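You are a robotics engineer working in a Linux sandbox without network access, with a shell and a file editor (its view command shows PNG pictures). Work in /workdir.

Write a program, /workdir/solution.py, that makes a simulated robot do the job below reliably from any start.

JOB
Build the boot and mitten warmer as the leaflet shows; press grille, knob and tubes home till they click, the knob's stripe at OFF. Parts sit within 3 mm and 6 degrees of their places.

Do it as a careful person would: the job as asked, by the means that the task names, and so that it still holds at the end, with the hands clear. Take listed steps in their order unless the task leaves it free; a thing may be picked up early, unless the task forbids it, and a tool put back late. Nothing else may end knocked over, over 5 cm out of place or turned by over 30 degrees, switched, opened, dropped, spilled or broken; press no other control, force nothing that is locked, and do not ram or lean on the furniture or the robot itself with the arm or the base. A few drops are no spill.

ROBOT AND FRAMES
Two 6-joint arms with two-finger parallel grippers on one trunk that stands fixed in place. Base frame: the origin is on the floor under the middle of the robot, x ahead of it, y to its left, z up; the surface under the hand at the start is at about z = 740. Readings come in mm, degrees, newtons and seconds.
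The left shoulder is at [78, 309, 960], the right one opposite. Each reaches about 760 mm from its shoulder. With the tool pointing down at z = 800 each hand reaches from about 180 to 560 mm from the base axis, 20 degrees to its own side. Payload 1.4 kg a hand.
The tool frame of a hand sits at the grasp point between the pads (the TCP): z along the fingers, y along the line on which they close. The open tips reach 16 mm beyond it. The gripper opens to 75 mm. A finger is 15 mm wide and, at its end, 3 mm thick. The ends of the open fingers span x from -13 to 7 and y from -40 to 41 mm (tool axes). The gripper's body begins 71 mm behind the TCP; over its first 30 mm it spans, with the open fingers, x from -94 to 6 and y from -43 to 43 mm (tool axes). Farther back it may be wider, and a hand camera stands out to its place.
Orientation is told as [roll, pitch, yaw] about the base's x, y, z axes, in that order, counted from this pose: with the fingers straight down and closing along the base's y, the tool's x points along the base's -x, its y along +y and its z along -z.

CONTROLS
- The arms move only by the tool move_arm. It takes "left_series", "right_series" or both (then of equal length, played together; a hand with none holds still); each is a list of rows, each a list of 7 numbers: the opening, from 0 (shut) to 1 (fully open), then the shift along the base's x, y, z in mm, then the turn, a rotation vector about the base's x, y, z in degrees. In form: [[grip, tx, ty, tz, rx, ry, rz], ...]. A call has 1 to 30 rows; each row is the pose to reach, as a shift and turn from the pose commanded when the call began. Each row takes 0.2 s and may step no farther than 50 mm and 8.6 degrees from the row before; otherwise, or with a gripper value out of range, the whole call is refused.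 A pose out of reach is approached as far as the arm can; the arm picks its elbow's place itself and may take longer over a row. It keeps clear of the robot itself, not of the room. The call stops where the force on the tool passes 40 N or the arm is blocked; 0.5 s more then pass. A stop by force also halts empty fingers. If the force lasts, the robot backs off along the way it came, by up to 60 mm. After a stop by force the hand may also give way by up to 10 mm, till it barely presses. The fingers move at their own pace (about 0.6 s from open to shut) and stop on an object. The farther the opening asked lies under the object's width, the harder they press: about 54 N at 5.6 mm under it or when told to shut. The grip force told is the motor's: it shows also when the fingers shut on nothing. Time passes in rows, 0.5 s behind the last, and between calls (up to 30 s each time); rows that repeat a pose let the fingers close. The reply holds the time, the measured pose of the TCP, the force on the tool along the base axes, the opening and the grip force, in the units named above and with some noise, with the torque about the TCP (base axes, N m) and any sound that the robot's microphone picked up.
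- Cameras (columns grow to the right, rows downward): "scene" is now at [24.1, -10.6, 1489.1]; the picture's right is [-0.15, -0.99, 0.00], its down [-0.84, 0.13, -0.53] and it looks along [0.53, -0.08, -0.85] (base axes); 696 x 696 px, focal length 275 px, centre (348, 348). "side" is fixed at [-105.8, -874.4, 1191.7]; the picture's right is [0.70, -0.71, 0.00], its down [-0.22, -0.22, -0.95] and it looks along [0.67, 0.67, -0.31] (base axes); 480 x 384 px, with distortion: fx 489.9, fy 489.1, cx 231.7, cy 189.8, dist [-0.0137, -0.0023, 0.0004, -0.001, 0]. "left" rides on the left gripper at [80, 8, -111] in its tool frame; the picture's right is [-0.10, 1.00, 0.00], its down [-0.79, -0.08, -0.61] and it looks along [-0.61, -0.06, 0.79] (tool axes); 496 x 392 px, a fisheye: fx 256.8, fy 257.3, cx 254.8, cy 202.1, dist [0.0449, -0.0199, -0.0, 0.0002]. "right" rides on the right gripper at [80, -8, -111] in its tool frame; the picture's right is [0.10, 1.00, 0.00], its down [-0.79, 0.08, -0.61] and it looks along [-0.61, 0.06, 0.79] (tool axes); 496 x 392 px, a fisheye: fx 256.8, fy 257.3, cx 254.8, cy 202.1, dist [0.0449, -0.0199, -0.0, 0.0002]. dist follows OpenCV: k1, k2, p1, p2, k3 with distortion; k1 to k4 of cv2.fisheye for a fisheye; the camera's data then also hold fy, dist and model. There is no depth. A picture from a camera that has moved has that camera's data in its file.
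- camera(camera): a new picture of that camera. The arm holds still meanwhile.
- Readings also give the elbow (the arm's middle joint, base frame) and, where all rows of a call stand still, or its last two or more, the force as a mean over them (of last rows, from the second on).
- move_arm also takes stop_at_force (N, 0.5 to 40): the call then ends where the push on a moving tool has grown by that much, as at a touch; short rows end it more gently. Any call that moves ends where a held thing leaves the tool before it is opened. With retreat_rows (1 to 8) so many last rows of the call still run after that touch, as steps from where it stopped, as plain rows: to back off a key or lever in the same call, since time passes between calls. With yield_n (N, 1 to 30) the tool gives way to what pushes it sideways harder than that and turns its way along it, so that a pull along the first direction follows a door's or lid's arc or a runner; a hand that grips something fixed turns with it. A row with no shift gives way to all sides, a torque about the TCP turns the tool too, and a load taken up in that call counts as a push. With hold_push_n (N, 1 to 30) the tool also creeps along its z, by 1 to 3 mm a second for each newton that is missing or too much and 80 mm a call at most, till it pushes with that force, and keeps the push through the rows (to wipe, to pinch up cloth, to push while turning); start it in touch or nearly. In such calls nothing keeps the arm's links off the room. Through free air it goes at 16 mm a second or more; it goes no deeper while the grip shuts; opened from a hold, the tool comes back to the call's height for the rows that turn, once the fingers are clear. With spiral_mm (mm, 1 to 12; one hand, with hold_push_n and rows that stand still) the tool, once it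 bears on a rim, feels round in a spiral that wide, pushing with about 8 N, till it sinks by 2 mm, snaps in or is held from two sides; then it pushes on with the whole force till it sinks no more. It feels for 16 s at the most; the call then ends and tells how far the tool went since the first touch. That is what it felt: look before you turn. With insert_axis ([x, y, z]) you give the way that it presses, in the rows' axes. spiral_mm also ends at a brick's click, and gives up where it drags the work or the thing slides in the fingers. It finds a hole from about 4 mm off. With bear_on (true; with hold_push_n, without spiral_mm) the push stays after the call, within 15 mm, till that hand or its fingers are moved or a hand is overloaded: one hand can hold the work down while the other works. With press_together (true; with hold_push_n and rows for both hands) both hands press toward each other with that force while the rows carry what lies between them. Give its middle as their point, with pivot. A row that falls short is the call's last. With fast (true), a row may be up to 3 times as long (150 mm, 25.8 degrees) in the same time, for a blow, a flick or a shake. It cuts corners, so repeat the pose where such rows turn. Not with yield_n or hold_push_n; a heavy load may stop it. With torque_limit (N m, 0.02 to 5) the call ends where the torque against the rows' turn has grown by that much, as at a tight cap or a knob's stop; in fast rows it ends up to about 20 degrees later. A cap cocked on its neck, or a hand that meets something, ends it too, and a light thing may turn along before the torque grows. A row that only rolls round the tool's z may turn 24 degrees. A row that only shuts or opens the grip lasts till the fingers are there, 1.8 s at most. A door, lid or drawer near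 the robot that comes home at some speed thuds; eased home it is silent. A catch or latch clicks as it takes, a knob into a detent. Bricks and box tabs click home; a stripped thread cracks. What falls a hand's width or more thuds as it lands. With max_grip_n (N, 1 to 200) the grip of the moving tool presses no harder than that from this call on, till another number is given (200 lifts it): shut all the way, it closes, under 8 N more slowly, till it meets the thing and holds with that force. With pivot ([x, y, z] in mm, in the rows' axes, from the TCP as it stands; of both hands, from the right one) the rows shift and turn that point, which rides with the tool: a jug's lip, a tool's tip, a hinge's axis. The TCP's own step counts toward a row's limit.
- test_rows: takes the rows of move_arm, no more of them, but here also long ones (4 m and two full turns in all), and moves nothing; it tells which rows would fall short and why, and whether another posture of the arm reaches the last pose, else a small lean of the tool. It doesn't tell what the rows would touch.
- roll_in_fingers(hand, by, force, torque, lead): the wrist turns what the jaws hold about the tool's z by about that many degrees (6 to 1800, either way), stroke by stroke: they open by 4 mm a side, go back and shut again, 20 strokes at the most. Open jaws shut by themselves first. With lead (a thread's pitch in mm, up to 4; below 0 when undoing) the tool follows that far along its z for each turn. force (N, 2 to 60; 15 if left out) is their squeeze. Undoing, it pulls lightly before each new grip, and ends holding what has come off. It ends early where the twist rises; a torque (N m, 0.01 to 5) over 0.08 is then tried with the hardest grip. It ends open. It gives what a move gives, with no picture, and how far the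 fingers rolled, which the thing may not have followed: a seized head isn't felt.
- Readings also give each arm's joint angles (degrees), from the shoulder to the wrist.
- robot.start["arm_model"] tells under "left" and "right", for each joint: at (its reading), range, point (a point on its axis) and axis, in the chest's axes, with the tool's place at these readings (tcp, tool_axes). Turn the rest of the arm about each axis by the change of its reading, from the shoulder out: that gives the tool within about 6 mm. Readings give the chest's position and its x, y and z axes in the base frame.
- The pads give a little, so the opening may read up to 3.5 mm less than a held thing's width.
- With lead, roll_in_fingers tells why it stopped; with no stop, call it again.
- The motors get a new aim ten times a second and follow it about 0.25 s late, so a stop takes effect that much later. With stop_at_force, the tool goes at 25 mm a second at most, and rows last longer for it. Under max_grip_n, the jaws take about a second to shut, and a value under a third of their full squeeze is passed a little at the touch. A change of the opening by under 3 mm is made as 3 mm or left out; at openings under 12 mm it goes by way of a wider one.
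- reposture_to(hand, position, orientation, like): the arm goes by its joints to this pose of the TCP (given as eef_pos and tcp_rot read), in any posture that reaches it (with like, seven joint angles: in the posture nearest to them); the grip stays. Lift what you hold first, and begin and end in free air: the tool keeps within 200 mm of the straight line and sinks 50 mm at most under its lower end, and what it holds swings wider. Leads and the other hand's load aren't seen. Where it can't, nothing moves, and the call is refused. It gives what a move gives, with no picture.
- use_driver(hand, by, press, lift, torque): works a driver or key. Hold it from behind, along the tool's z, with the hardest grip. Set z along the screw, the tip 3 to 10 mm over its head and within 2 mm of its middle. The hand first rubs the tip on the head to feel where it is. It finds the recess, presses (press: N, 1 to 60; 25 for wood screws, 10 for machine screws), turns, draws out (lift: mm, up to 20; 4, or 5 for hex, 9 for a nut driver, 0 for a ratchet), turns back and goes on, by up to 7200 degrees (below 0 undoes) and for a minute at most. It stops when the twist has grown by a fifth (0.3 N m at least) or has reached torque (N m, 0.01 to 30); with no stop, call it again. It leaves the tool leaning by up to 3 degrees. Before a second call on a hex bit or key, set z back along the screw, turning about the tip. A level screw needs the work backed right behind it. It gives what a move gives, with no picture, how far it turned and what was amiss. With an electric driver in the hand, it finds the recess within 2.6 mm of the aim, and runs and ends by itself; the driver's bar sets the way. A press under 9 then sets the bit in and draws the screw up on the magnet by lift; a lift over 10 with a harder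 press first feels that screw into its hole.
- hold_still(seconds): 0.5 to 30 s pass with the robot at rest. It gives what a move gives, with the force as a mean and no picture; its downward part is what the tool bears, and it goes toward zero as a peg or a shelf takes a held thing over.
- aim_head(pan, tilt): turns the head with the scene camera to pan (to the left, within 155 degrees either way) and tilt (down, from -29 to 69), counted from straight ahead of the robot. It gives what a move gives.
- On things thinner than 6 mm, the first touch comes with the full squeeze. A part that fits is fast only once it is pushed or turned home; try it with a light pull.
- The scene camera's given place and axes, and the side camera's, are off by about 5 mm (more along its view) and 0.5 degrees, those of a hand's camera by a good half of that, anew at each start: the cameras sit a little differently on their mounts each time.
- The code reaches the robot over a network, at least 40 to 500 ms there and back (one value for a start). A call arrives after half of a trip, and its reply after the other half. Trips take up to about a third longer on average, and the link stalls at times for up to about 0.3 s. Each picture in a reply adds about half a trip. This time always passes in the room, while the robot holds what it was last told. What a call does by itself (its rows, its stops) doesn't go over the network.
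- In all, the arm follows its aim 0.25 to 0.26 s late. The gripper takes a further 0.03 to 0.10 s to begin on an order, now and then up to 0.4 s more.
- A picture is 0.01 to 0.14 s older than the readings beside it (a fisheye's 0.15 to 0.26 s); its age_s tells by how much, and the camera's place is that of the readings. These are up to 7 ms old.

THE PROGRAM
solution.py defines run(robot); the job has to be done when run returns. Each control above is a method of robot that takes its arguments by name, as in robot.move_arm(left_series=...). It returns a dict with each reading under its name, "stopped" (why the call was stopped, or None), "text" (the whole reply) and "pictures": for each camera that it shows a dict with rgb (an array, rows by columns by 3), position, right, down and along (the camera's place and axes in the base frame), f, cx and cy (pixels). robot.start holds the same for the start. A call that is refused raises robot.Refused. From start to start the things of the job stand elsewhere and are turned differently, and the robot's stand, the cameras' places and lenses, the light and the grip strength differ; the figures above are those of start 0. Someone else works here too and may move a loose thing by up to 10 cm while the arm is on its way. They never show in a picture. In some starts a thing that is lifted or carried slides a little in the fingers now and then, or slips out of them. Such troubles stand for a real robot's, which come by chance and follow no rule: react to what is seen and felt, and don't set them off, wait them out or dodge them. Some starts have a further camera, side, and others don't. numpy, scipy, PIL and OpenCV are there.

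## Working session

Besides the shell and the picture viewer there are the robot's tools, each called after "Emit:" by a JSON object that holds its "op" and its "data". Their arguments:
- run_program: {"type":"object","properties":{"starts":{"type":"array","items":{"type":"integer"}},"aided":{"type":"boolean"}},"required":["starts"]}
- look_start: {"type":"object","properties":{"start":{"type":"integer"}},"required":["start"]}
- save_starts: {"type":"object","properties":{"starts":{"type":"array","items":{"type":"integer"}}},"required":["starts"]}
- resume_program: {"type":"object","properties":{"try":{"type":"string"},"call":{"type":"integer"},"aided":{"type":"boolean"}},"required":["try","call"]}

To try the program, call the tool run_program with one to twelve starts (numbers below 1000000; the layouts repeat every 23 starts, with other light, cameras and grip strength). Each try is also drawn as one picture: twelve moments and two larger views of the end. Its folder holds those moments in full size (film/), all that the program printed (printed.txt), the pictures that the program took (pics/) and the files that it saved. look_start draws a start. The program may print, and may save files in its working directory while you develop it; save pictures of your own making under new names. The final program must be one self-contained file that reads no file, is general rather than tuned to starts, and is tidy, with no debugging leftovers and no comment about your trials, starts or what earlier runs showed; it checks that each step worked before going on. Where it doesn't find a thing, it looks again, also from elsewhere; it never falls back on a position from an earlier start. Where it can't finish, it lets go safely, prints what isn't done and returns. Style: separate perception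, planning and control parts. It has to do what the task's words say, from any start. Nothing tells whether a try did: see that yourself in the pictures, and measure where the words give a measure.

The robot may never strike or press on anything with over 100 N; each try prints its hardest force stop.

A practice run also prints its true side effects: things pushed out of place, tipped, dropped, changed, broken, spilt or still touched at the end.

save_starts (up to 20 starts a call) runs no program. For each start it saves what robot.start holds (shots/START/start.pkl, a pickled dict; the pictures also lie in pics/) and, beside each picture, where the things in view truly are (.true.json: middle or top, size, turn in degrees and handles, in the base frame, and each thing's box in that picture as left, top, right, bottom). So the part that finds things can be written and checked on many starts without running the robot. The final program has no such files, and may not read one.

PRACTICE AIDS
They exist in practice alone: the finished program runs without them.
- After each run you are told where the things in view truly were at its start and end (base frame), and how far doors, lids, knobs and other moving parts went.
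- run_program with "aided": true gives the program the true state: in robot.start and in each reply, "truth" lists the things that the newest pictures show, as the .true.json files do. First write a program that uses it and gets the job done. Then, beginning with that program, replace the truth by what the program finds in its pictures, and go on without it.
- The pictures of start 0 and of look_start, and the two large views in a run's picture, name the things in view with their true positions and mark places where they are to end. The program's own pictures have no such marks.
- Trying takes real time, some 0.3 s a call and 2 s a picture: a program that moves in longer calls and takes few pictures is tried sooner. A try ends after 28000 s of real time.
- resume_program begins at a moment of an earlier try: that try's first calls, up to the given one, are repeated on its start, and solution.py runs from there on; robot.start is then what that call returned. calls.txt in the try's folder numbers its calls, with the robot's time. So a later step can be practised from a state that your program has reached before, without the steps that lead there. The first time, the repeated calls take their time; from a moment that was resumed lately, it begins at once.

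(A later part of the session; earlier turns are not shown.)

View /workdir/view/m0.png

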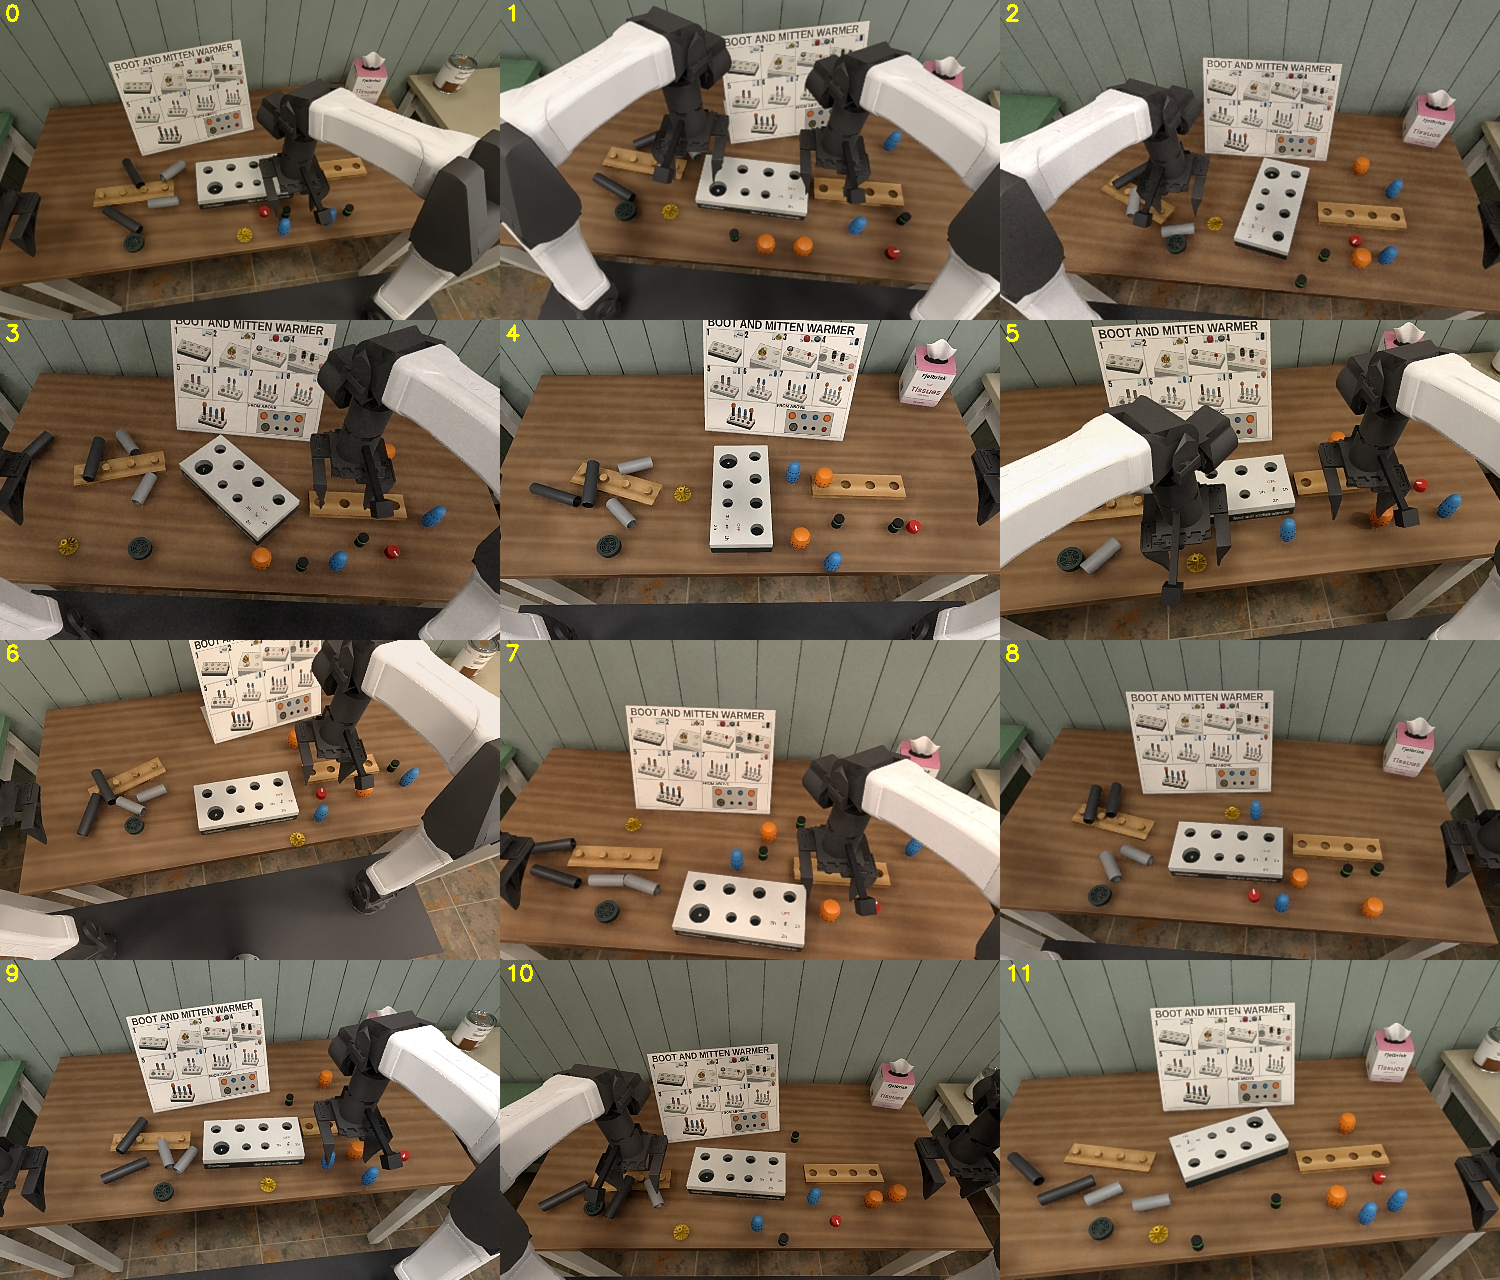

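View /workdir/view/m1.png

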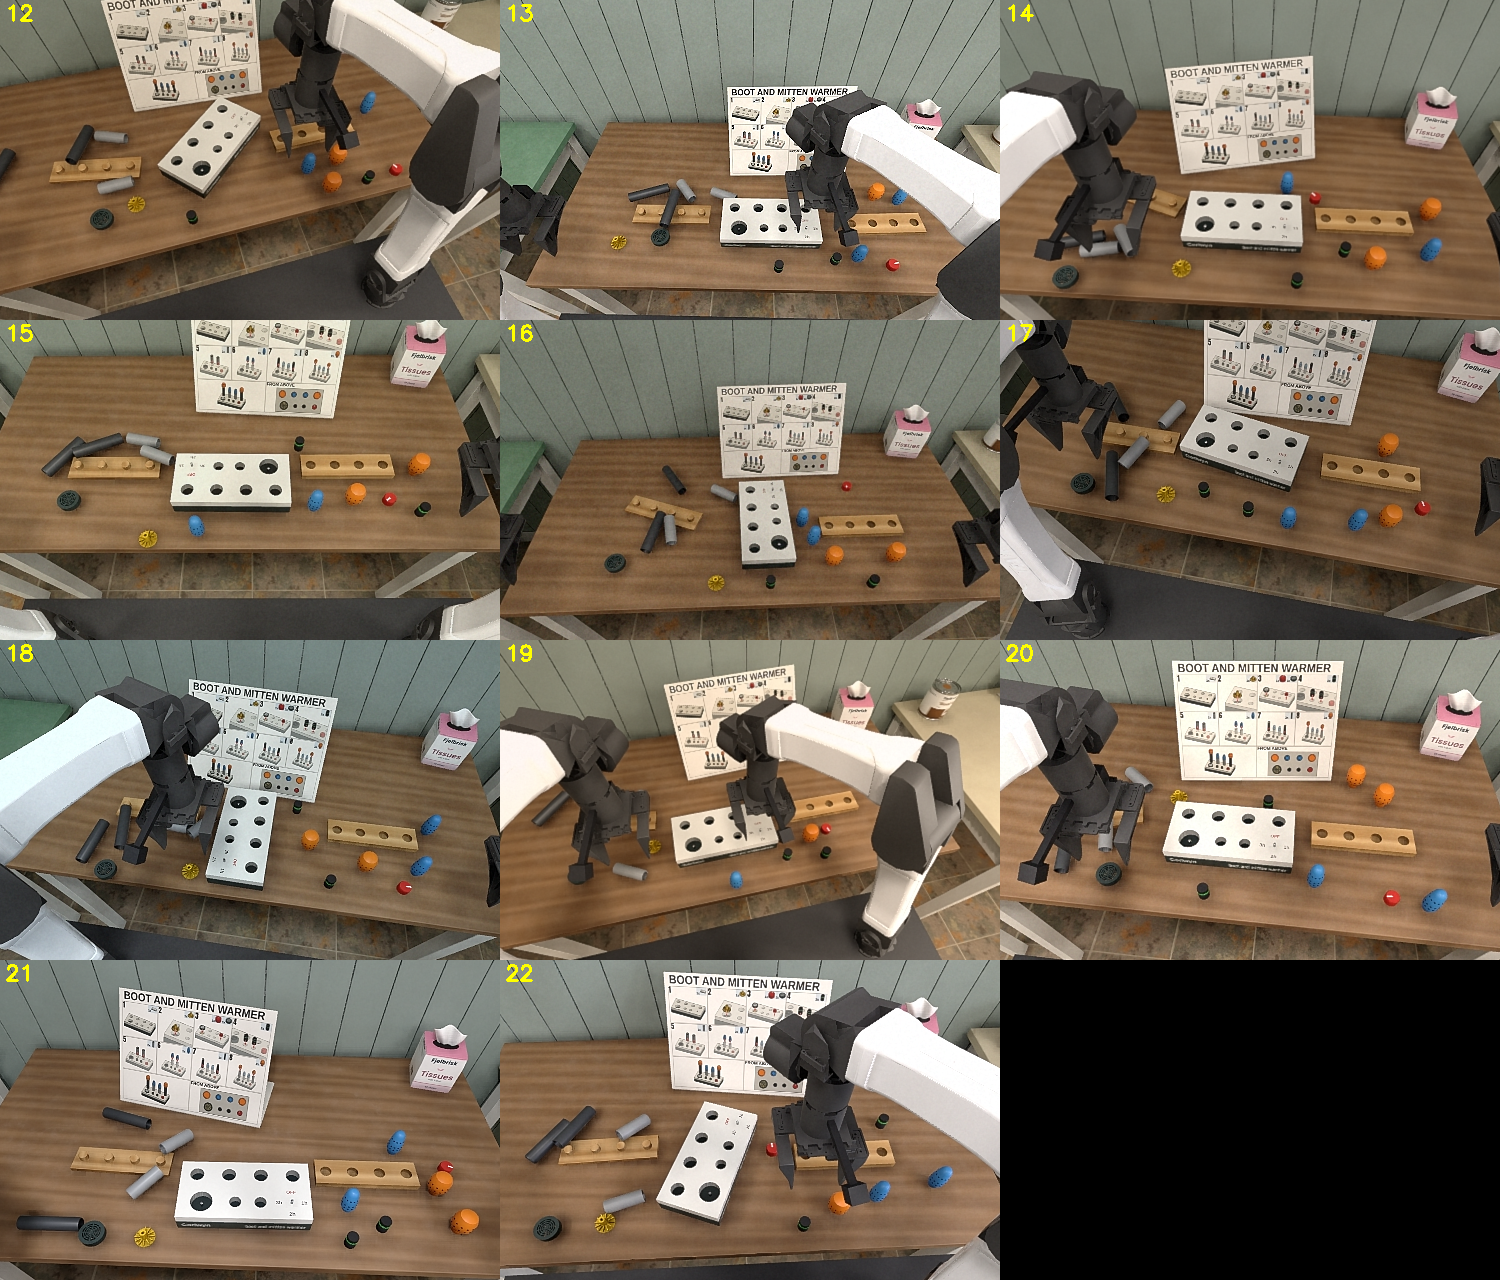

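```bash
cd /workdir; cat > t1.py <<'EOF'
import pickle, numpy as np, cv2, json, glob
s=pickle.load(open(f'shots/20/start.pkl','rb'))
im=s['pictures']['scene']['rgb'][160:300,260:460]
cv2.imwrite('view/a.png',cv2.resize(im,None,fx=7,fy=7,interpolation=cv2.INTER_CUBIC)[...,::-1])
for i in range(23):
    th={}
    for f in glob.glob(f'shots/{i}/pics/*.true.json'):
        for t in json.load(open(f))['things']:
            th[(t['name'],tuple(t['centre']))]=t
    print('---',i,len(th))
    print('; '.join(f"{k[0].split()[0][:5]}{k[0].split()[-1][:3]} {int(k[1][0])},{int(k[1][1])},{int(k[1][2])} y{int(t['yaw'])}"+(f" t{t['tilt']}" if t['tilt'] else '') for k,t in sorted(th.items())))
EOF
python3 t1.py
```

```text
--- 0 16
blowebas 537,-79,773 y-90; bootnoz 626,-543,774 y49; bootnoz 656,-292,774 y177; charccar 385,-381,760 y-78; charccar 405,-191,760 y-70; fangri 373,263,750 y155; fanimp 357,-56,753 y-165; longtub 454,302,756 y141 t90; longtub 624,281,763 y-64 t83; mittenoz 349,-170,779 y169; mittenoz 363,-309,779 y-132; nozzlrac 550,-370,749 y-90; shorttub 499,181,756 y0 t90; shorttub 616,150,762 y-134 t81; timerkno 422,-127,749 y102; tubeboa 552,275,753 y-89
--- 1 16
blowebas 430,30,773 y-93; bootnoz 259,-15,774 y123; bootnoz 262,-109,774 y38; charccar 283,68,760 y166; charccar 373,-385,760 y162; fangri 328,378,750 y100; fanimp 344,259,753 y-88; longtub 398,431,756 y-26 t90; longtub 591,359,756 y35 t90; mittenoz 333,-251,779 y-37; mittenoz 627,-382,779 y115; nozzlrac 450,-270,749 y-90; shorttub 539,298,756 y174 t90; shorttub 563,238,756 y127 t90; timerkno 276,-346,749 y-165; tubeboa 495,368,753 y-97
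--- 2 16
blowebas 504,-13,773 y168; bootnoz 350,-244,774 y-83; bootnoz 671,-284,774 y39; charccar 282,-91,760 y-115; charccar 359,-154,760 y-6; fangri 357,253,750 y88; fanimp 439,158,753 y-172; longtub 581,445,765 y-124 t82; longtub 592,381,762 y-102 t85; mittenoz 366,-315,779 y-125; mittenoz 588,-373,779 y-121; nozzlrac 500,-270,749 y-90; shorttub 401,256,756 y-167 t90; shorttub 473,408,768 y100 t90; timerkno 415,-246,749 y47; tubeboa 502,412,753 y-116
--- 3 16
blowebas 480,46,773 y-134; bootnoz 278,-21,774 y-23; bootnoz 602,-358,774 y168; charccar 275,-119,760 y-154; charccar 345,-268,760 y-127; fangri 300,275,750 y-98; fanimp 302,459,753 y24; longtub 554,451,768 y92 t90; longtub 582,641,756 y65 t90; mittenoz 281,-200,779 y159; mittenoz 411,-451,779 y-42; nozzlrac 450,-270,749 y-90; shorttub 470,298,756 y74 t90; shorttub 626,377,756 y-51 t90; timerkno 322,-344,749 y116; tubeboa 540,381,753 y-75
--- 4 16
blowebas 462,6,773 y-180; bootnoz 334,-137,774 y4; bootnoz 506,-213,780 y27; charccar 376,-386,760 y98; charccar 390,-241,760 y68; fangri 329,333,750 y178; fanimp 487,168,753 y16; longtub 480,506,756 y-19 t90; longtub 506,412,768 y96 t90; mittenoz 276,-208,779 y-160; mittenoz 531,-135,779 y103; nozzlrac 503,-312,749 y-92; shorttub 420,318,756 y135 t90; shorttub 569,303,762 y25 t98; timerkno 378,-438,749 y88; tubeboa 519,352,753 y-108
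--- 5 16
blowebas 541,-23,773 y-89; bootnoz 419,-369,774 y106; bootnoz 652,-321,774 y-61; charccar 427,-431,760 y15; charccar 687,-409,760 y20; fangri 408,346,750 y-17; fanimp 369,67,753 y130; longtub 563,499,756 y-87 t90; longtub 595,324,765 y119 t98; mittenoz 408,-146,779 y52; mittenoz 425,-537,779 y-114; nozzlrac 550,-320,749 y-90; shorttub 407,278,756 y-136 t90; shorttub 578,192,768 y-15 t90; timerkno 511,-512,749 y-10; tubeboa 544,297,753 y-89
--- 6 16
blowebas 419,-81,773 y-90; bootnoz 393,-456,774 y-144; bootnoz 630,-291,774 y106; charccar 472,-594,760 y-54; charccar 579,-432,760 y67; fangri 410,267,750 y89; fanimp 279,-217,753 y117; longtub 469,398,763 y-111 t96; longtub 559,355,768 y113 t90; mittenoz 336,-299,779 y20; mittenoz 410,-613,779 y-111; nozzlrac 500,-420,749 y-90; shorttub 479,274,756 y144 t90; shorttub 516,209,756 y16 t90; timerkno 417,-332,749 y-103; tubeboa 586,288,753 y-69
--- 7 16
blowebas 363,36,773 y-94; bootnoz 370,-173,774 y-141; bootnoz 601,-21,774 y102; charccar 540,-9,760 y-88; charccar 659,-116,760 y-150; fangri 341,368,750 y40; fanimp 629,388,753 y-40; longtub 428,535,756 y166 t90; longtub 518,591,762 y10 t85; mittenoz 502,61,779 y139; mittenoz 584,-426,779 y8; nozzlrac 500,-220,749 y-90; shorttub 421,303,756 y163 t90; shorttub 427,394,756 y-176 t90; timerkno 401,-293,749 y-119; tubeboa 504,400,753 y-88
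--- 8 16
blowebas 452,88,773 y-90; bootnoz 313,-284,774 y102; bootnoz 378,-105,774 y102; charccar 422,-239,760 y42; charccar 432,-323,760 y108; fangri 303,410,750 y-157; fanimp 608,94,753 y-100; longtub 591,527,768 y99 t90; longtub 615,470,764 y102 t97; mittenoz 308,-62,779 y-169; mittenoz 596,21,779 y140; nozzlrac 500,-220,749 y-90; shorttub 387,408,756 y-54 t90; shorttub 429,347,756 y-21 t90; timerkno 334,8,749 y-79; tubeboa 544,455,753 y-102
--- 9 16
blowebas 547,-76,773 y-93; bootnoz 474,-382,774 y-150; bootnoz 794,-370,774 y26; charccar 450,-487,760 y-6; charccar 722,-227,760 y-108; fangri 411,195,750 y-44; fanimp 408,-107,753 y-18; longtub 495,311,756 y23 t90; longtub 617,302,768 y63 t90; mittenoz 386,-396,779 y-75; mittenoz 453,-292,779 y48; nozzlrac 600,-370,749 y-90; shorttub 513,132,756 y54 t90; shorttub 538,194,763 y-74 t100; timerkno 460,-540,749 y45; tubeboa 600,245,753 y-94
--- 10 16
blowebas 492,24,773 y-95; bootnoz 391,-380,774 y-125; bootnoz 411,-456,774 y74; charccar 278,-106,760 y21; charccar 651,-178,760 y119; fangri 380,457,750 y70; fanimp 306,185,753 y-75; longtub 410,384,764 y-107 t97; longtub 419,558,756 y-144 t90; mittenoz 318,-34,779 y-140; mittenoz 403,-206,779 y88; nozzlrac 500,-320,749 y-90; shorttub 422,282,764 y-62 t100; shorttub 558,347,756 y99 t90; timerkno 337,-266,749 y98; tubeboa 474,369,753 y-86
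--- 11 15
blowebas 664,-9,773 y107; bootnoz 462,-262,774 y-73; bootnoz 707,-360,774 y-130; charccar 384,83,760 y28; charccar 476,-115,760 y-79; fangri 449,315,750 y70; fanimp 426,179,753 y24; longtub 571,421,756 y-158 t90; longtub 654,551,756 y-45 t90; mittenoz 409,-325,779 y85; mittenoz 436,-408,779 y-37; nozzlrac 600,-320,749 y-90; shorttub 509,198,756 y7 t90; shorttub 549,324,756 y24 t90; timerkno 526,-402,749 y161
--- 12 16
blowebas 574,-66,773 y-47; bootnoz 357,-347,774 y122; bootnoz 437,-398,774 y63; charccar 353,-459,760 y-45; charccar 365,35,760 y-74; fangri 426,262,750 y108; fanimp 453,174,753 y-171; longtub 658,535,756 y66 t90; longtub 685,306,762 y-111 t84; mittenoz 430,-309,779 y-44; mittenoz 596,-570,779 y8; nozzlrac 550,-370,749 y-90; shorttub 520,218,756 y2 t90; shorttub 693,219,756 y157 t90; timerkno 361,-554,749 y-68; tubeboa 592,270,753 y-101
--- 13 16
blowebas 460,-50,773 y-90; bootnoz 520,-295,774 y33; bootnoz 580,-406,774 y174; charccar 321,-72,760 y156; charccar 346,-239,760 y119; fangri 411,289,750 y27; fanimp 397,420,753 y11; longtub 512,275,768 y84 t90; longtub 583,364,756 y-159 t90; mittenoz 357,-304,779 y105; mittenoz 563,-482,779 y136; nozzlrac 472,-409,749 y-88; shorttub 576,104,756 y-22 t90; shorttub 593,237,756 y126 t90; timerkno 335,-403,749 y-166; tubeboa 500,270,753 y-90
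--- 14 15
blowebas 571,48,773 y-90; bootnoz 471,-273,774 y-96; bootnoz 630,-445,774 y133; charccar 411,-88,760 y42; charccar 502,-209,760 y144; fangri 393,461,750 y14; fanimp 438,192,753 y-47; longtub 495,471,756 y16 t90; longtub 690,483,765 y-38 t81; mittenoz 503,-412,779 y150; mittenoz 704,-67,779 y-90; nozzlrac 600,-270,749 y-90; shorttub 473,403,756 y-169 t90; shorttub 503,347,756 y127 t90; timerkno 677,-149,749 y-50
--- 15 16
blowebas 486,43,773 y89; bootnoz 443,-271,774 y-134; bootnoz 535,-454,774 y37; charccar 408,-442,760 y-139; charccar 621,-144,760 y8; fangri 441,470,750 y-150; fanimp 337,252,753 y-7; longtub 583,518,756 y58 t90; longtub 617,426,762 y-147 t85; mittenoz 355,127,779 y141; mittenoz 425,-169,779 y37; nozzlrac 550,-270,749 y-90; shorttub 576,252,768 y156 t90; shorttub 639,303,756 y167 t90; timerkno 445,-370,749 y36; tubeboa 550,370,753 y-90
--- 16 15
blowebas 565,-71,773 y1; bootnoz 430,-257,774 y-119; bootnoz 435,-433,774 y-151; charccar 358,-353,760 y130; charccar 366,-75,760 y-96; fangri 443,364,750 y98; fanimp 377,75,753 y103; longtub 544,269,762 y-104 t96; longtub 771,236,756 y-58 t90; mittenoz 501,-212,779 y30; mittenoz 569,-189,779 y-61; nozzlrac 550,-370,749 y-90; shorttub 548,219,763 y147 t99; shorttub 698,57,756 y147 t90; timerkno 721,-369,749 y64
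--- 17 16
blowebas 557,111,773 y-101; bootnoz 417,-262,774 y-165; bootnoz 627,-255,774 y-27; charccar 382,70,760 y-137; charccar 415,187,760 y165; fangri 380,492,750 y127; fanimp 394,283,753 y-105; longtub 416,429,756 y110 t90; longtub 656,506,756 y-51 t90; mittenoz 369,-28,779 y-158; mittenoz 393,-188,779 y-98; nozzlrac 550,-220,749 y-90; shorttub 490,393,763 y-116 t100; shorttub 639,336,756 y69 t90; timerkno 471,-352,749 y-69; tubeboa 550,420,753 y-90
--- 18 16
blowebas 486,93,773 y179; bootnoz 443,-244,774 y133; bootnoz 490,-91,774 y-29; charccar 380,-150,760 y-108; charccar 614,-51,760 y95; fangri 331,450,750 y-62; fanimp 365,225,753 y74; longtub 412,521,756 y84 t90; longtub 468,449,763 y-79 t96; mittenoz 451,-383,779 y-165; mittenoz 591,-431,779 y84; nozzlrac 550,-270,749 y-90; shorttub 496,307,756 y175 t90; shorttub 510,224,756 y-126 t90; timerkno 396,-345,749 y179; tubeboa 550,370,753 y-90
--- 19 16
blowebas 456,-41,773 y-89; bootnoz 336,-577,774 y-171; bootnoz 392,-296,774 y-91; charccar 327,-325,760 y-111; charccar 346,-212,760 y-110; fangri 417,390,750 y-87; fanimp 471,180,753 y-6; longtub 654,284,763 y-81 t83; longtub 680,497,756 y52 t90; mittenoz 294,-46,779 y-115; mittenoz 574,-182,779 y71; nozzlrac 500,-370,749 y-90; shorttub 393,246,756 y152 t90; shorttub 641,217,762 y-105 t81; timerkno 412,-361,749 y106; tubeboa 579,290,753 y-97
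--- 20 16
blowebas 510,100,773 y-90; bootnoz 675,-277,774 y175; bootnoz 736,-209,774 y-6; charccar 362,144,760 y-23; charccar 631,20,760 y-127; fangri 384,372,750 y103; fanimp 638,263,753 y-79; longtub 446,496,763 y-80 t96; longtub 629,465,756 y-13 t90; mittenoz 386,-355,779 y118; mittenoz 418,-103,779 y168; nozzlrac 550,-220,749 y-90; shorttub 491,412,763 y-77 t100; shorttub 680,384,756 y141 t90; timerkno 396,-276,749 y8; tubeboa 541,465,753 y-74
--- 21 16
blowebas 468,27,773 y-89; bootnoz 411,-456,774 y-68; bootnoz 511,-431,774 y22; charccar 368,-208,760 y153; charccar 408,-286,760 y120; fangri 366,358,750 y93; fanimp 366,245,753 y126; longtub 385,457,756 y-180 t90; longtub 709,363,756 y-17 t90; mittenoz 458,-214,779 y103; mittenoz 633,-355,779 y157; nozzlrac 550,-270,749 y-90; shorttub 498,268,762 y48 t82; shorttub 627,210,762 y-132 t81; timerkno 578,-476,749 y158; tubeboa 569,341,753 y-93
--- 22 16
blowebas 442,68,773 y-20; bootnoz 306,-226,774 y24; bootnoz 537,-286,774 y-174; charccar 267,-143,760 y87; charccar 544,-392,760 y-95; fangri 286,441,750 y-28; fanimp 297,317,753 y179; longtub 526,495,756 y58 t90; longtub 564,433,763 y-114 t84; mittenoz 332,-326,779 y100; mittenoz 362,-480,779 y-151; nozzlrac 450,-270,749 y-90; shorttub 344,274,756 y18 t90; shorttub 555,277,763 y-132 t81; timerkno 475,-88,749 y-88; tubeboa 496,336,753 y-88
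```

View /workdir/view/a.png

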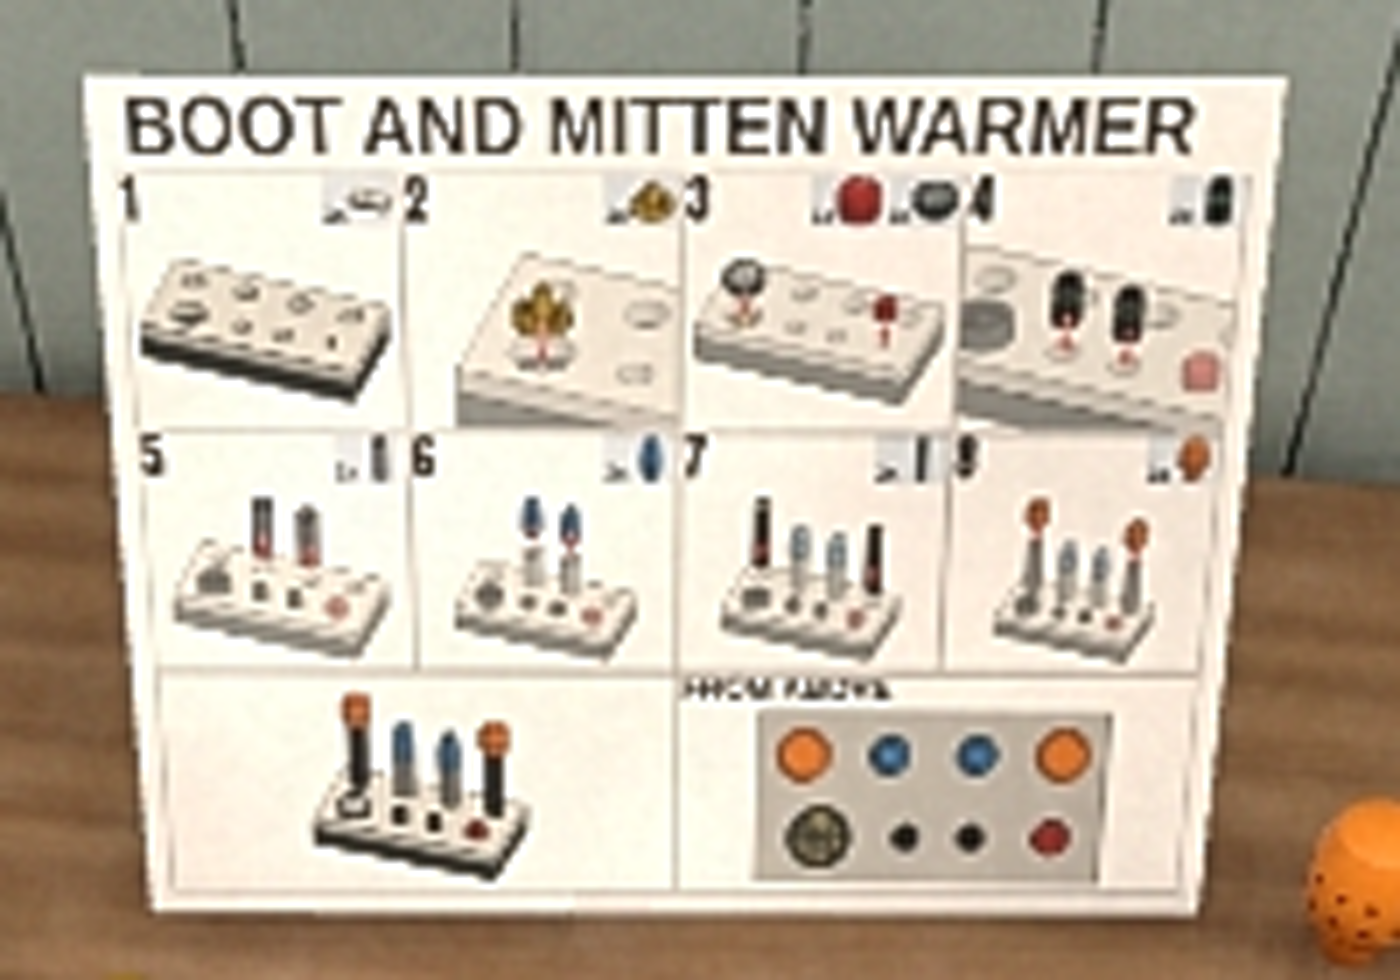

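```bash
cd /workdir; cat > t2.py <<'EOF'
import pickle, numpy as np
from scipy.spatial.transform import Rotation as Ro
np.set_printoptions(precision=2,suppress=True,linewidth=200)
def conf(m,q):
    R=np.eye(3);t=np.zeros(3);P=[];A=[]
    for i in [0,1,3,4,5,6]:
        a=R@np.array(m['axis'][i]);p=R@np.array(m['point'][i])+t
        P.append(p);A.append(a)
        Q=Ro.from_rotvec(a/np.linalg.norm(a)*np.radians(q[i]-m['at'][i])).as_matrix()
        R=Q@R;t=Q@(t-p)+p
    return np.array(P),np.array(A),R@np.array(m['tcp'])+t,R@np.array(m['tool_axes']).T
for side in ['left','right']:
  for i in [0,1,5,9]:
    s=pickle.load(open(f'shots/{i}/start.pkl','rb'))
    P,A,t,R=conf(s['arm_model'][side],[0,0,0,0,0,90,0])
    print(side,i,P.ravel(),t)
  print(A,R)
EOF
python3 t2.py
```

```text
left 0 [ 60.   300.   -40.9   80.04 299.94   0.    79.99 300.   263.99  19.94 299.94 508.98 -19.64 300.03 583.06  19.9  299.97 618.28] [ 63.88 299.96 749.29]
left 1 [ 60.   300.   -40.9   80.02 299.95   0.    80.01 299.94 263.97  19.97 299.97 509.04 -19.49 300.   583.07  20.02 299.99 618.34] [ 64.05 300.   749.34]
left 5 [ 60.   300.   -40.9   80.01 299.92   0.    80.02 299.98 263.98  20.03 299.99 508.97 -19.47 300.06 582.92  20.02 300.03 618.28] [ 64.03 300.03 749.25]
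left 9 [ 60.   300.   -40.9   79.96 299.96  -0.    80.   299.93 263.96  19.92 300.   508.98 -19.56 300.01 583.03  19.91 300.   618.28] [ 63.9  299.98 749.34]
[[ 0.  0. -1.]
 [ 0.  1.  0.]
 [ 0.  1.  0.]
 [ 0.  1.  0.]
 [-1.  0.  0.]
 [-0. -0. -1.]] [[ 1.  0.  0.]
 [-0.  1.  0.]
 [-0. -0.  1.]]
right 0 [  60.   -300.    -40.9    79.99 -300.01    0.     79.97 -300.    263.98   19.9  -299.93  508.97  -19.64 -300.04  582.99   19.87 -299.98  618.28] [  63.89 -300.01  749.27]
right 1 [  60.   -300.    -40.9    79.98 -299.94    0.     80.05 -299.96  264.03   20.03 -299.97  508.94  -19.53 -300.03  582.94   20.02 -299.98  618.26] [  64.03 -299.96  749.25]
right 5 [  60.   -300.    -40.9    79.99 -299.95    0.     79.97 -299.98  263.96   19.9  -299.99  508.97  -19.59 -299.92  582.96   19.91 -300.    618.27] [  63.91 -300.01  749.23]
right 9 [  60.   -300.    -40.9    80.   -299.94    0.     80.01 -299.94  263.96   19.99 -299.96  508.98  -19.54 -300.03  582.96   20.04 -299.98  618.28] [  64.05 -299.97  749.24]
[[ 0.  0.  1.]
 [-0.  1.  0.]
 [-0.  1. -0.]
 [-0.  1.  0.]
 [ 1.  0. -0.]
 [ 0.  0.  1.]] [[ 1. -0.  0.]
 [ 0.  1.  0.]
 [-0. -0.  1.]]
```

```bash
cd /workdir; mkdir -p dev; cat > dev/kin.py <<'EOF'
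import numpy as np, pickle, time
from scipy.spatial.transform import Rotation as Ro
np.set_printoptions(precision=2,suppress=True,linewidth=200)
def rx(a): c,s=np.cos(a),np.sin(a); return np.array([[1,0,0],[0,c,-s],[0,s,c]])
def ry(a): c,s=np.cos(a),np.sin(a); return np.array([[c,0,s],[0,1,0],[-s,0,c]])
def rz(a): c,s=np.cos(a),np.sin(a); return np.array([[c,-s,0],[s,c,0],[0,0,1]])
DOWN=np.diag([-1.,1,-1])
SG={'left':-1,'right':1}
LO=np.radians([-148,-88,2,-88,2,-118]);HI=np.radians([173,118,175,88,178,118])
def fk(side,q):
    s=SG[side]
    R=rz(s*q[0]);p=np.array([60,-300*s,960.])+R@[20,0,0]
    R=R@ry(q[1]);p=p+R@[0,0,264]
    R=R@ry(q[2]);p=p+R@[-60,0,245]
    R=R@ry(q[3]);p=p+R@[0,0,74]
    R=R@rx(s*(q[4]-np.pi/2))@rz(s*q[5])
    return p+R@[44,0,166.3],R
def ik(side,p,R):
    s=SG[side]
    W=p-R@[44,0,166.3]-np.array([60,-300*s,960.])
    az=np.arctan2(W[1],W[0]);r=np.hypot(W[0],W[1])-20
    M=rz(-az)@R
    b=np.arcsin(np.clip(-M[1,2],-1,1));ph=np.arctan2(M[0,2],M[2,2])%(2*np.pi);c=np.arctan2(M[1,0],M[1,1])
    u=r-74*np.sin(ph);v=W[2]-74*np.cos(ph)
    L2=np.hypot(60,245);off=np.arctan2(60,245)
    ce=(u*u+v*v-264**2-L2**2)/(2*264*L2)
    if abs(ce)>1: return None
    e=np.arccos(ce)
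    q2=np.arctan2(u,v)-np.arctan2(L2*np.sin(e),264+L2*np.cos(e))
    q3=e+off
    return np.array([s*az,q2,q3,ph-q2-q3,np.pi/2+s*b,s*c])
def ok(q,m=0): return q is not None and np.all(q>LO+np.radians(m)) and np.all(q<HI-np.radians(m))
def rpy2R(r): return Ro.from_euler('xyz',r,degrees=True).as_matrix()@DOWN
def R2rpy(R): return Ro.from_matrix(R@DOWN.T).as_euler('xyz',degrees=True)
def ori(yaw,tilt,roll=0):
    return rz(np.radians(yaw))@ry(-np.radians(tilt))@rx(np.radians(roll))@DOWN
def joints(r,side): return np.radians(np.array(r[side+'_joint angles'])[[0,1,3,4,5,6]])
def pose(r,side): return np.array(r[side+'_eef_pos']),rpy2R(r[side+'_tcp_rot'])
class Arm:
    def __init__(s,robot,side,log):
        s.robot=robot;s.side=side;s.log=log
        s.p,s.R=pose(robot.start,side);s.g=1.0;s.last=robot.start
    def rows(s,poses,g=None,**kw):
        if g is not None: s.g=g
        for i in range(0,len(poses),30):
            ch=poses[i:i+30]
            rows=[[s.g,*(p-s.p),*Ro.from_matrix(R@s.R.T).as_rotvec(degrees=True)] for p,R in ch]
            t=time.time()
            r=s.robot.move_arm(**{s.side+'_series':[[float(x) for x in w] for w in rows]},**kw)
            s.last=r
            s.p,s.R=ch[-1]
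            s.log.append(('move',s.side,s.p,s.R,r))
            p,R=pose(r,s.side)
            print(s.side,'cmd',s.p,'err',p-s.p,Ro.from_matrix(R@s.R.T).as_rotvec(degrees=True),'F',r[s.side+'_force'],'w',r[s.side+'_width'],r['stopped'],list(r.get('pictures',{})),'t',r['clock'],round(time.time()-t,1))
            if r['stopped']:
                print(r['text']);s.p,s.R=p,R;break
        return r
    def line(s,p,R=None,step=40,g=None,hold=0,**kw):
        R=s.R if R is None else R;p=np.array(p,float)
        w=Ro.from_matrix(R@s.R.T).as_rotvec()
        n=int(max(1,np.ceil(np.linalg.norm(p-s.p)/step),np.ceil(np.degrees(np.linalg.norm(w))/8)))
        return s.rows([(s.p+(p-s.p)*k/n,Ro.from_rotvec(w*k/n).as_matrix()@s.R) for k in range(1,n+1)]+[(p,R)]*hold,g,**kw)
    def goto(s,p,R,g=None,hold=1):
        q0=ik(s.side,s.p,s.R);q1=ik(s.side,np.array(p,float),R)
        if not ok(q1): print('NO IK',p,None if q1 is None else np.degrees(q1));return None
        for n in range(1,200):
            P=[fk(s.side,q0+(q1-q0)*k/n) for k in range(n+1)]
            if all(np.linalg.norm(a[0]-b[0])<45 and Ro.from_matrix(a[1]@b[1].T).magnitude()<np.radians(8.3) for a,b in zip(P,P[1:])):break
        return s.rows(P[1:]+[P[-1]]*hold,g)
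    def shot(s,cam=None):
        t=time.time()
        r=s.robot.camera(camera=cam or s.side);s.log.append(('shot',cam or s.side,s.p,s.R,r));print('shot',cam or s.side,round(time.time()-t,1));return r
EOF
cat > t3.py <<'EOF'
import sys; sys.path.insert(0,'dev')
from kin import *
for i in [0,1,5,9]:
    s=pickle.load(open(f'shots/{i}/start.pkl','rb'))
    for side in SG:
        q=joints(s,side);p,R=fk(side,q);p2,R2=pose(s,side)
        print(p-p2,Ro.from_matrix(R@R2.T).as_rotvec(degrees=True),np.degrees(ik(side,p2,R2)-q))
        c=s['pictures'][side]; Rc=np.array([c['right'],c['down'],c['along']]).T
        print('   cam in tool',R2.T@(c['position']-p2),(R2.T@Rc).T.ravel()*100)
q=np.radians([20,30,80,40,120,-70]);
for side in SG: print(np.degrees(ik(side,*fk(side,q))))
s=pickle.load(open(f'shots/21/start.pkl','rb'));c=s['pictures']['scene']
for u,v,z in [(220,288,740),(361,317,740)]:
    d=c['along']+c['right']*(u-c['cx'])/c['f']+c['down']*(v-c['cy'])/c['f'];print(c['position']+d*(z-c['position'][2])/d[2])
EOF
python3 t3.py
```

```text
[ 0.15 -0.06  0.08] [-0.04 -0.05  0.  ] [0.01 0.01 0.02 0.   0.06 0.01]
   cam in tool [  78.98    8.27 -112.39] [ -9.79  99.52   0.2  -78.7   -7.62 -61.21 -60.9   -6.15  79.07]
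[ 0.1  -0.06  0.42] [ 0.05 -0.12  0.  ] [ 0.01  0.1  -0.01  0.03 -0.01  0.01]
   cam in tool [  79.89   -8.16 -112.1 ] [  9.73  99.52   0.12 -78.71   7.75 -61.2  -60.92   5.86  79.09]
[ 0.02 -0.29  0.07] [-0.07 -0.04 -0.  ] [-0.02  0.03 -0.01  0.05  0.04 -0.02]
   cam in tool [  78.93    7.15 -112.83] [ -9.66  99.53  -0.01 -78.58  -7.65 -61.37 -61.08  -5.91  78.95]
[ 0.06 -0.1   0.08] [ 0.05 -0.06 -0.1 ] [ 0.04  0.09 -0.08  0.08  0.01 -0.07]
   cam in tool [  80.04   -8.45 -111.95] [  9.73  99.53  -0.08 -78.64   7.63 -61.3  -61.     6.02  79.01]
[ 0.02 -0.14  0.04] [-0.06 -0.02 -0.1 ] [-0.01  0.02 -0.01  0.05  0.03  0.09]
   cam in tool [  79.61    9.34 -112.76] [ -9.77  99.52   0.06 -78.74  -7.69 -61.17 -60.87  -6.03  79.11]
[-0.13  0.11  0.18] [ 0.03 -0.01  0.  ] [-0.01  0.04 -0.   -0.02  0.03 -0.01]
   cam in tool [  79.4    -7.82 -112.1 ] [  9.72  99.53  -0.05 -78.78   7.65 -61.13 -60.83   5.98  79.14]
[ 0.03  0.14 -0.16] [ 0.05 -0.04  0.  ] [ 0.01  0.03 -0.06  0.09 -0.03  0.  ]
   cam in tool [  79.48    6.21 -112.9 ] [ -9.8   99.51  -0.07 -78.71  -7.79 -61.19 -60.89  -5.93  79.1 ]
[-0.17  0.14 -0.28] [0.03 0.08 0.  ] [-0.01 -0.03 -0.05  0.    0.05 -0.01]
   cam in tool [  80.41   -8.42 -112.04] [  9.69  99.53  -0.08 -78.77   7.62 -61.12 -60.82   5.99  79.15]
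[ 20.  30.  80.  40. 120. -70.]
[ 20.  30.  80.  40. 120. -70.]
[802.63 405.15 740.  ]
[699.76 -14.92 740.  ]
```

```bash
cd /workdir; cat > solution.py <<'EOF'
import sys; sys.path.insert(0,'/workdir/dev')
from kin import *
import os
def run(robot):
    print(os.getcwd(), [a for a in dir(robot) if not a.startswith('_')])
    log=[]
    L=Arm(robot,'left',log);Rr=Arm(robot,'right',log)
    print(robot.start.get('truth'))
    L.shot('scene')
    # leaflet
    L.goto([600,260,1000],ori(-12,30));r=L.shot();print(r['text']);print(r.keys())
    L.goto([600,130,1000],ori(-12,30));L.shot()
    L.goto([600,190,900],ori(-12,30));L.shot()
    # base
    L.goto([450,100,900],ori(-30,0));L.shot()
    L.goto([430,120,840],ori(-30,0));L.shot()
    L.goto([400,260,850],ori(0,0));L.shot()
    L.goto([400,370,830],ori(0,0));L.shot()
    L.goto([300,450,980],ori(0,0))
    Rr.goto([450,-50,900],ori(30,0));Rr.shot()
    Rr.goto([440,-70,840],ori(0,0));Rr.shot()
    Rr.goto([440,-70,850],ori(30,25));Rr.shot()
    Rr.goto([440,-240,860],ori(0,0));Rr.shot()
    Rr.goto([470,-440,860],ori(0,0));Rr.shot()
    Rr.goto([590,-476,830],ori(-15,20));Rr.shot()
    pickle.dump(log,open('log.pkl','wb'))
EOF
```

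```text
(no output)
```

Emit:
{"op": "run_program", "data": {"starts": [21], "aided": true}}

```text
start 21: the program ran to its end; ended at 27 s after 25 calls; force stops 0; side effects: none; picture: runs/003_start21/film.png
truly, at the start (base frame, mm): blower base middle [468.0, 27.0, 773.0], turned -89.0 degrees; fan impeller middle [366.0, 245.0, 753.0], turned 126.0 degrees; charcoal cartridge middle [408.0, -286.0, 760.0], turned 120.0 degrees; charcoal cartridge middle [368.0, -208.0, 760.0], turned 153.0 degrees; boot nozzle middle [511.0, -431.0, 774.0], turned 22.0 degrees; mitten nozzle middle [458.0, -214.0, 779.0], turned 103.0 degrees; mitten nozzle middle [633.0, -355.0, 779.0], turned 157.0 degrees; boot nozzle middle [411.0, -456.0, 774.0], turned -68.0 degrees; long air tube middle [385.0, 457.0, 756.0], turned -180.0 degrees; short air tube middle [498.0, 268.0, 762.0], turned 48.0 degrees; short air tube middle [627.0, 210.0, 762.0], turned -132.0 degrees; long air tube middle [709.0, 363.0, 756.0], turned -17.0 degrees; fan grille middle [366.0, 358.0, 750.0], turned 93.0 degrees; timer knob middle [578.0, -476.0, 749.0], turned 158.0 degrees; nozzle rack middle [550.0, -270.0, 749.0], turned -90.0 degrees; tube board middle [569.0, 341.0, 753.0], turned -93.0 degrees
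truly, at the end (base frame, mm): blower base middle [468.0, 27.0, 773.0], turned -89.0 degrees; fan impeller middle [366.0, 245.0, 753.0], turned 126.0 degrees; charcoal cartridge middle [408.0, -286.0, 760.0], turned 120.0 degrees; charcoal cartridge middle [368.0, -208.0, 760.0], turned 153.0 degrees; boot nozzle middle [511.0, -431.0, 774.0], turned 22.0 degrees; mitten nozzle middle [458.0, -214.0, 779.0], turned 103.0 degrees; mitten nozzle middle [633.0, -355.0, 779.0], turned 157.0 degrees; boot nozzle middle [411.0, -456.0, 774.0], turned -68.0 degrees; long air tube middle [385.0, 457.0, 756.0], turned -180.0 degrees; short air tube middle [498.0, 268.0, 762.0], turned 48.0 degrees; short air tube middle [627.0, 210.0, 762.0], turned -132.0 degrees; long air tube middle [709.0, 363.0, 756.0], turned -17.0 degrees; fan grille middle [366.0, 358.0, 750.0], turned 93.0 degrees; timer knob middle [578.0, -476.0, 749.0], turned 158.0 degrees; nozzle rack middle [550.0, -270.0, 749.0], turned -90.0 degrees; tissue box middle [930.0, -530.0, 824.0], turned -102.0 degrees
, 31.0, 90.0], 'yaw': 48.0, 'tilt': 82, 'foot_top_z': [738.0, 785.0]}, {'name': 'short air tube', 'centre': [627.0, 210.0, 762.0], 'size': [32.0, 31.0, 90.0], 'yaw': -132.0, 'tilt': 81, 'foot_top_z': [738.0, 786.0]}, {'name': 'long air tube', 'centre': [709.0, 363.0, 756.0], 'size': [32.0, 31.0, 135.0], 'yaw': -17.0, 'tilt': 90, 'foot_top_z': [734.0, 778.0]}, {'name': 'fan grille', 'centre': [366.0, 358.0, 750.0], 'size': [56.0, 56.0, 21.0], 'yaw': 93.0, 'tilt': 0, 'foot_top_z': [740.0, 761.0]}, {'name': 'timer knob', 'centre': [578.0, -476.0, 749.0], 'size': [32.0, 32.0, 19.0], 'yaw': 158.0, 'tilt': 0, 'foot_top_z': [740.0, 759.0]}, {'name': 'nozzle rack', 'centre': [550.0, -270.0, 749.0], 'size':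 [250.0, 70.0, 18.0], 'yaw': -90.0, 'tilt': 0, 'foot_top_z': [740.0, 758.0]}, {'name': 'tube board', 'centre': [569.0, 341.0, 753.0], 'size': [250.0, 70.0, 26.0], 'yaw': -93.0, 'tilt': 0, 'foot_top_z': [740.0, 766.0]}]
shot scene 1.9
NO IK [600, 260, 1000] None
shot left 2.0
taken
dict_keys(['stopped', 'text', 'taken', 'truth', 'pictures'])
NO IK [600, 130, 1000] None
shot left 1.9
left cmd [600. 190. 900.] err [-3.9  2.2 -0.3] [ 0.21  0.16 -0.4 ] F [-4.5, 0.1, -0.6] w 75.0 None [] t 4.3 5.7
shot left 2.4
left cmd [450. 100. 900.] err [-3.  -2.1 -0.4] [-0.34 -0.38  0.1 ] F [-1.6, 0.7, -0.3] w 75.0 None [] t 6.5 2.9
shot left 2.8
left cmd [430. 120. 840.] err [-3.2 -4.4 -2.8] [0.01 0.22 0.1 ] F [3.4, -1.0, 0.2] w 75.0 None [] t 8.1 1.9
shot left 1.9
left cmd [400. 260. 850.] err [-0.5 -0.5 -1.9] [ 0.1  0.3 -0.1] F [4.5, -1.4, -1.0] w 75.0 None [] t 10.1 2.4
shot left 1.9
left cmd [400. 370. 830.] err [ 2.1 -2.1  3.9] [ 0.3 -0.1  0.2] F [-1.1, 0.1, 0.7] w 75.0 None [] t 11.9 2.1
shot left 2.6
left cmd [300. 450. 980.] err [-1.5  0.2 -3.4] [0.4 0.4 0.1] F [0.5, -0.8, -1.2] w 75.0 None [] t 14.1 2.9
NO IK [450, -50, 900] None
shot right 1.9
right cmd [440. -70. 840.] err [-2.7 -0.6  1. ] [0.5 0.3 0.2] F [-2.7, -1.0, -0.4] w 75.0 None [] t 17.9 4.4
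shot right 2.6
right cmd [440. -70. 850.] err [ 0.1 -1.9 -1.4] [-0.15  0.26 -0.3 ] F [8.1, 3.6, -0.8] w 75.0 None [] t 20.1 2.3
shot right 2.5
right cmd [ 440. -240.  860.] err [-0.2 -1.3  1.5] [-0.3 -0.4  0.2] F [-3.1, 0.1, -0.5] w 75.0 None [] t 22.3 2.1
shot right 2.1
right cmd [ 470. -440.  860.] err [ 1.1 -4.1  1.7] [-1.2 -0.4 -0.3] F [-1.2, 1.0, 0.0] w 75.0 None [] t 24.5 2.3
shot right 2.6
right cmd [ 590. -476.  830.] err [2.6 0.9 2.5] [-0.35 -0.22  0.2 ] F [-14.7, 5.0, 0.2] w 75.0 None [] t 26.5 2.7
shot right 2.1
```

```bash
cd /workdir; ls -R runs/003_start21 | head -80; head -c 600 runs/003_start21/printed.txt; cat runs/003_start21/calls.txt | head; cat > dev/sheet.py <<'EOF'
import sys,cv2,numpy as np
# usage: sheet.py out cols scale files...
out,cols,sc=sys.argv[1],int(sys.argv[2]),float(sys.argv[3])
ims=[]
for f in sys.argv[4:]:
    im=cv2.imread(f)
    if im is None: continue
    if '_left' in f or '_right' in f: im=im[::-1,::-1]
    im=cv2.resize(im,None,fx=sc,fy=sc,interpolation=cv2.INTER_CUBIC if sc>1 else cv2.INTER_AREA)
    cv2.putText(im,f.split('/')[-1][:-4],(5,18),0,0.55,(0,255,255),1);ims.append(im)
h=max(i.shape[0] for i in ims);w=max(i.shape[1] for i in ims)
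S=np.zeros((h*((len(ims)+cols-1)//cols),w*cols,3),np.uint8)
for k,i in enumerate(ims): S[k//cols*h:k//cols*h+i.shape[0],k%cols*w:k%cols*w+i.shape[1]]=i
cv2.imwrite(out,S)
EOF
python3 dev/sheet.py view/a.png 3 1 $(ls runs/003_start21/pics/*_left.png runs/003_start21/pics/*_right.png | tail -n +3)
```

```text
runs/003_start21:
calls.txt
film
film.png
log.pkl
pics
printed.txt
solution.py

runs/003_start21/film:
00_0s.png
01_0s.png
02_0s.png
03_7s.png
04_7s.png
05_12s.png
06_12s.png
07_18s.png
08_18s.png
09_25s.png
10_25s.png
11_27s.png

runs/003_start21/pics:
000_left.json
000_left.png
000_right.json
000_right.png
000_scene.json
000_scene.png
000_side.json
000_side.png
001_scene.json
001_scene.png
002_left.json
002_left.png
003_left.json
003_left.png
005_left.json
005_left.png
008_left.json
008_left.png
010_left.json
010_left.png
012_left.json
012_left.png
015_left.json
015_left.png
017_right.json
017_right.png
020_right.json
020_right.png
022_right.json
022_right.png
024_right.json
024_right.png
027_right.json
027_right.png
029_right.json
029_right.png
/workdir/runs/003_start21 ['Refused', 'start']
[{'name': 'blower base', 'centre': [468.0, 27.0, 773.0], 'size': [300.0, 150.0, 67.0], 'yaw': -89.0, 'tilt': 0, 'foot_top_z': [740.0, 807.0]}, {'name': 'fan impeller', 'centre': [366.0, 245.0, 753.0], 'size': [45.0, 45.0, 26.0], 'yaw': 126.0, 'tilt': 0, 'foot_top_z': [740.0, 766.0]}, {'name': 'charcoal cartridge', 'centre': [408.0, -286.0, 760.0], 'size': [26.0, 26.0, 40.0], 'yaw': 120.0, 'tilt': 0, 'foot_top_z': [740.0, 780.0]}, {'name': 'charcoal cartridge', 'centre': [368.0, -208.0, 760.0], 'size': [26.0, 26.0, 40.0], 'yaw': 153.0, 'tilt': 0, '1 0.1 s camera
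2 0.4 s camera
3 0.7 s camera
4 4.3 s move_arm
5 4.5 s camera
6 6.5 s move_arm
7 6.7 s camera
8 8.1 s move_arm
9 8.3 s camera
10 10.1 s move_arm
```

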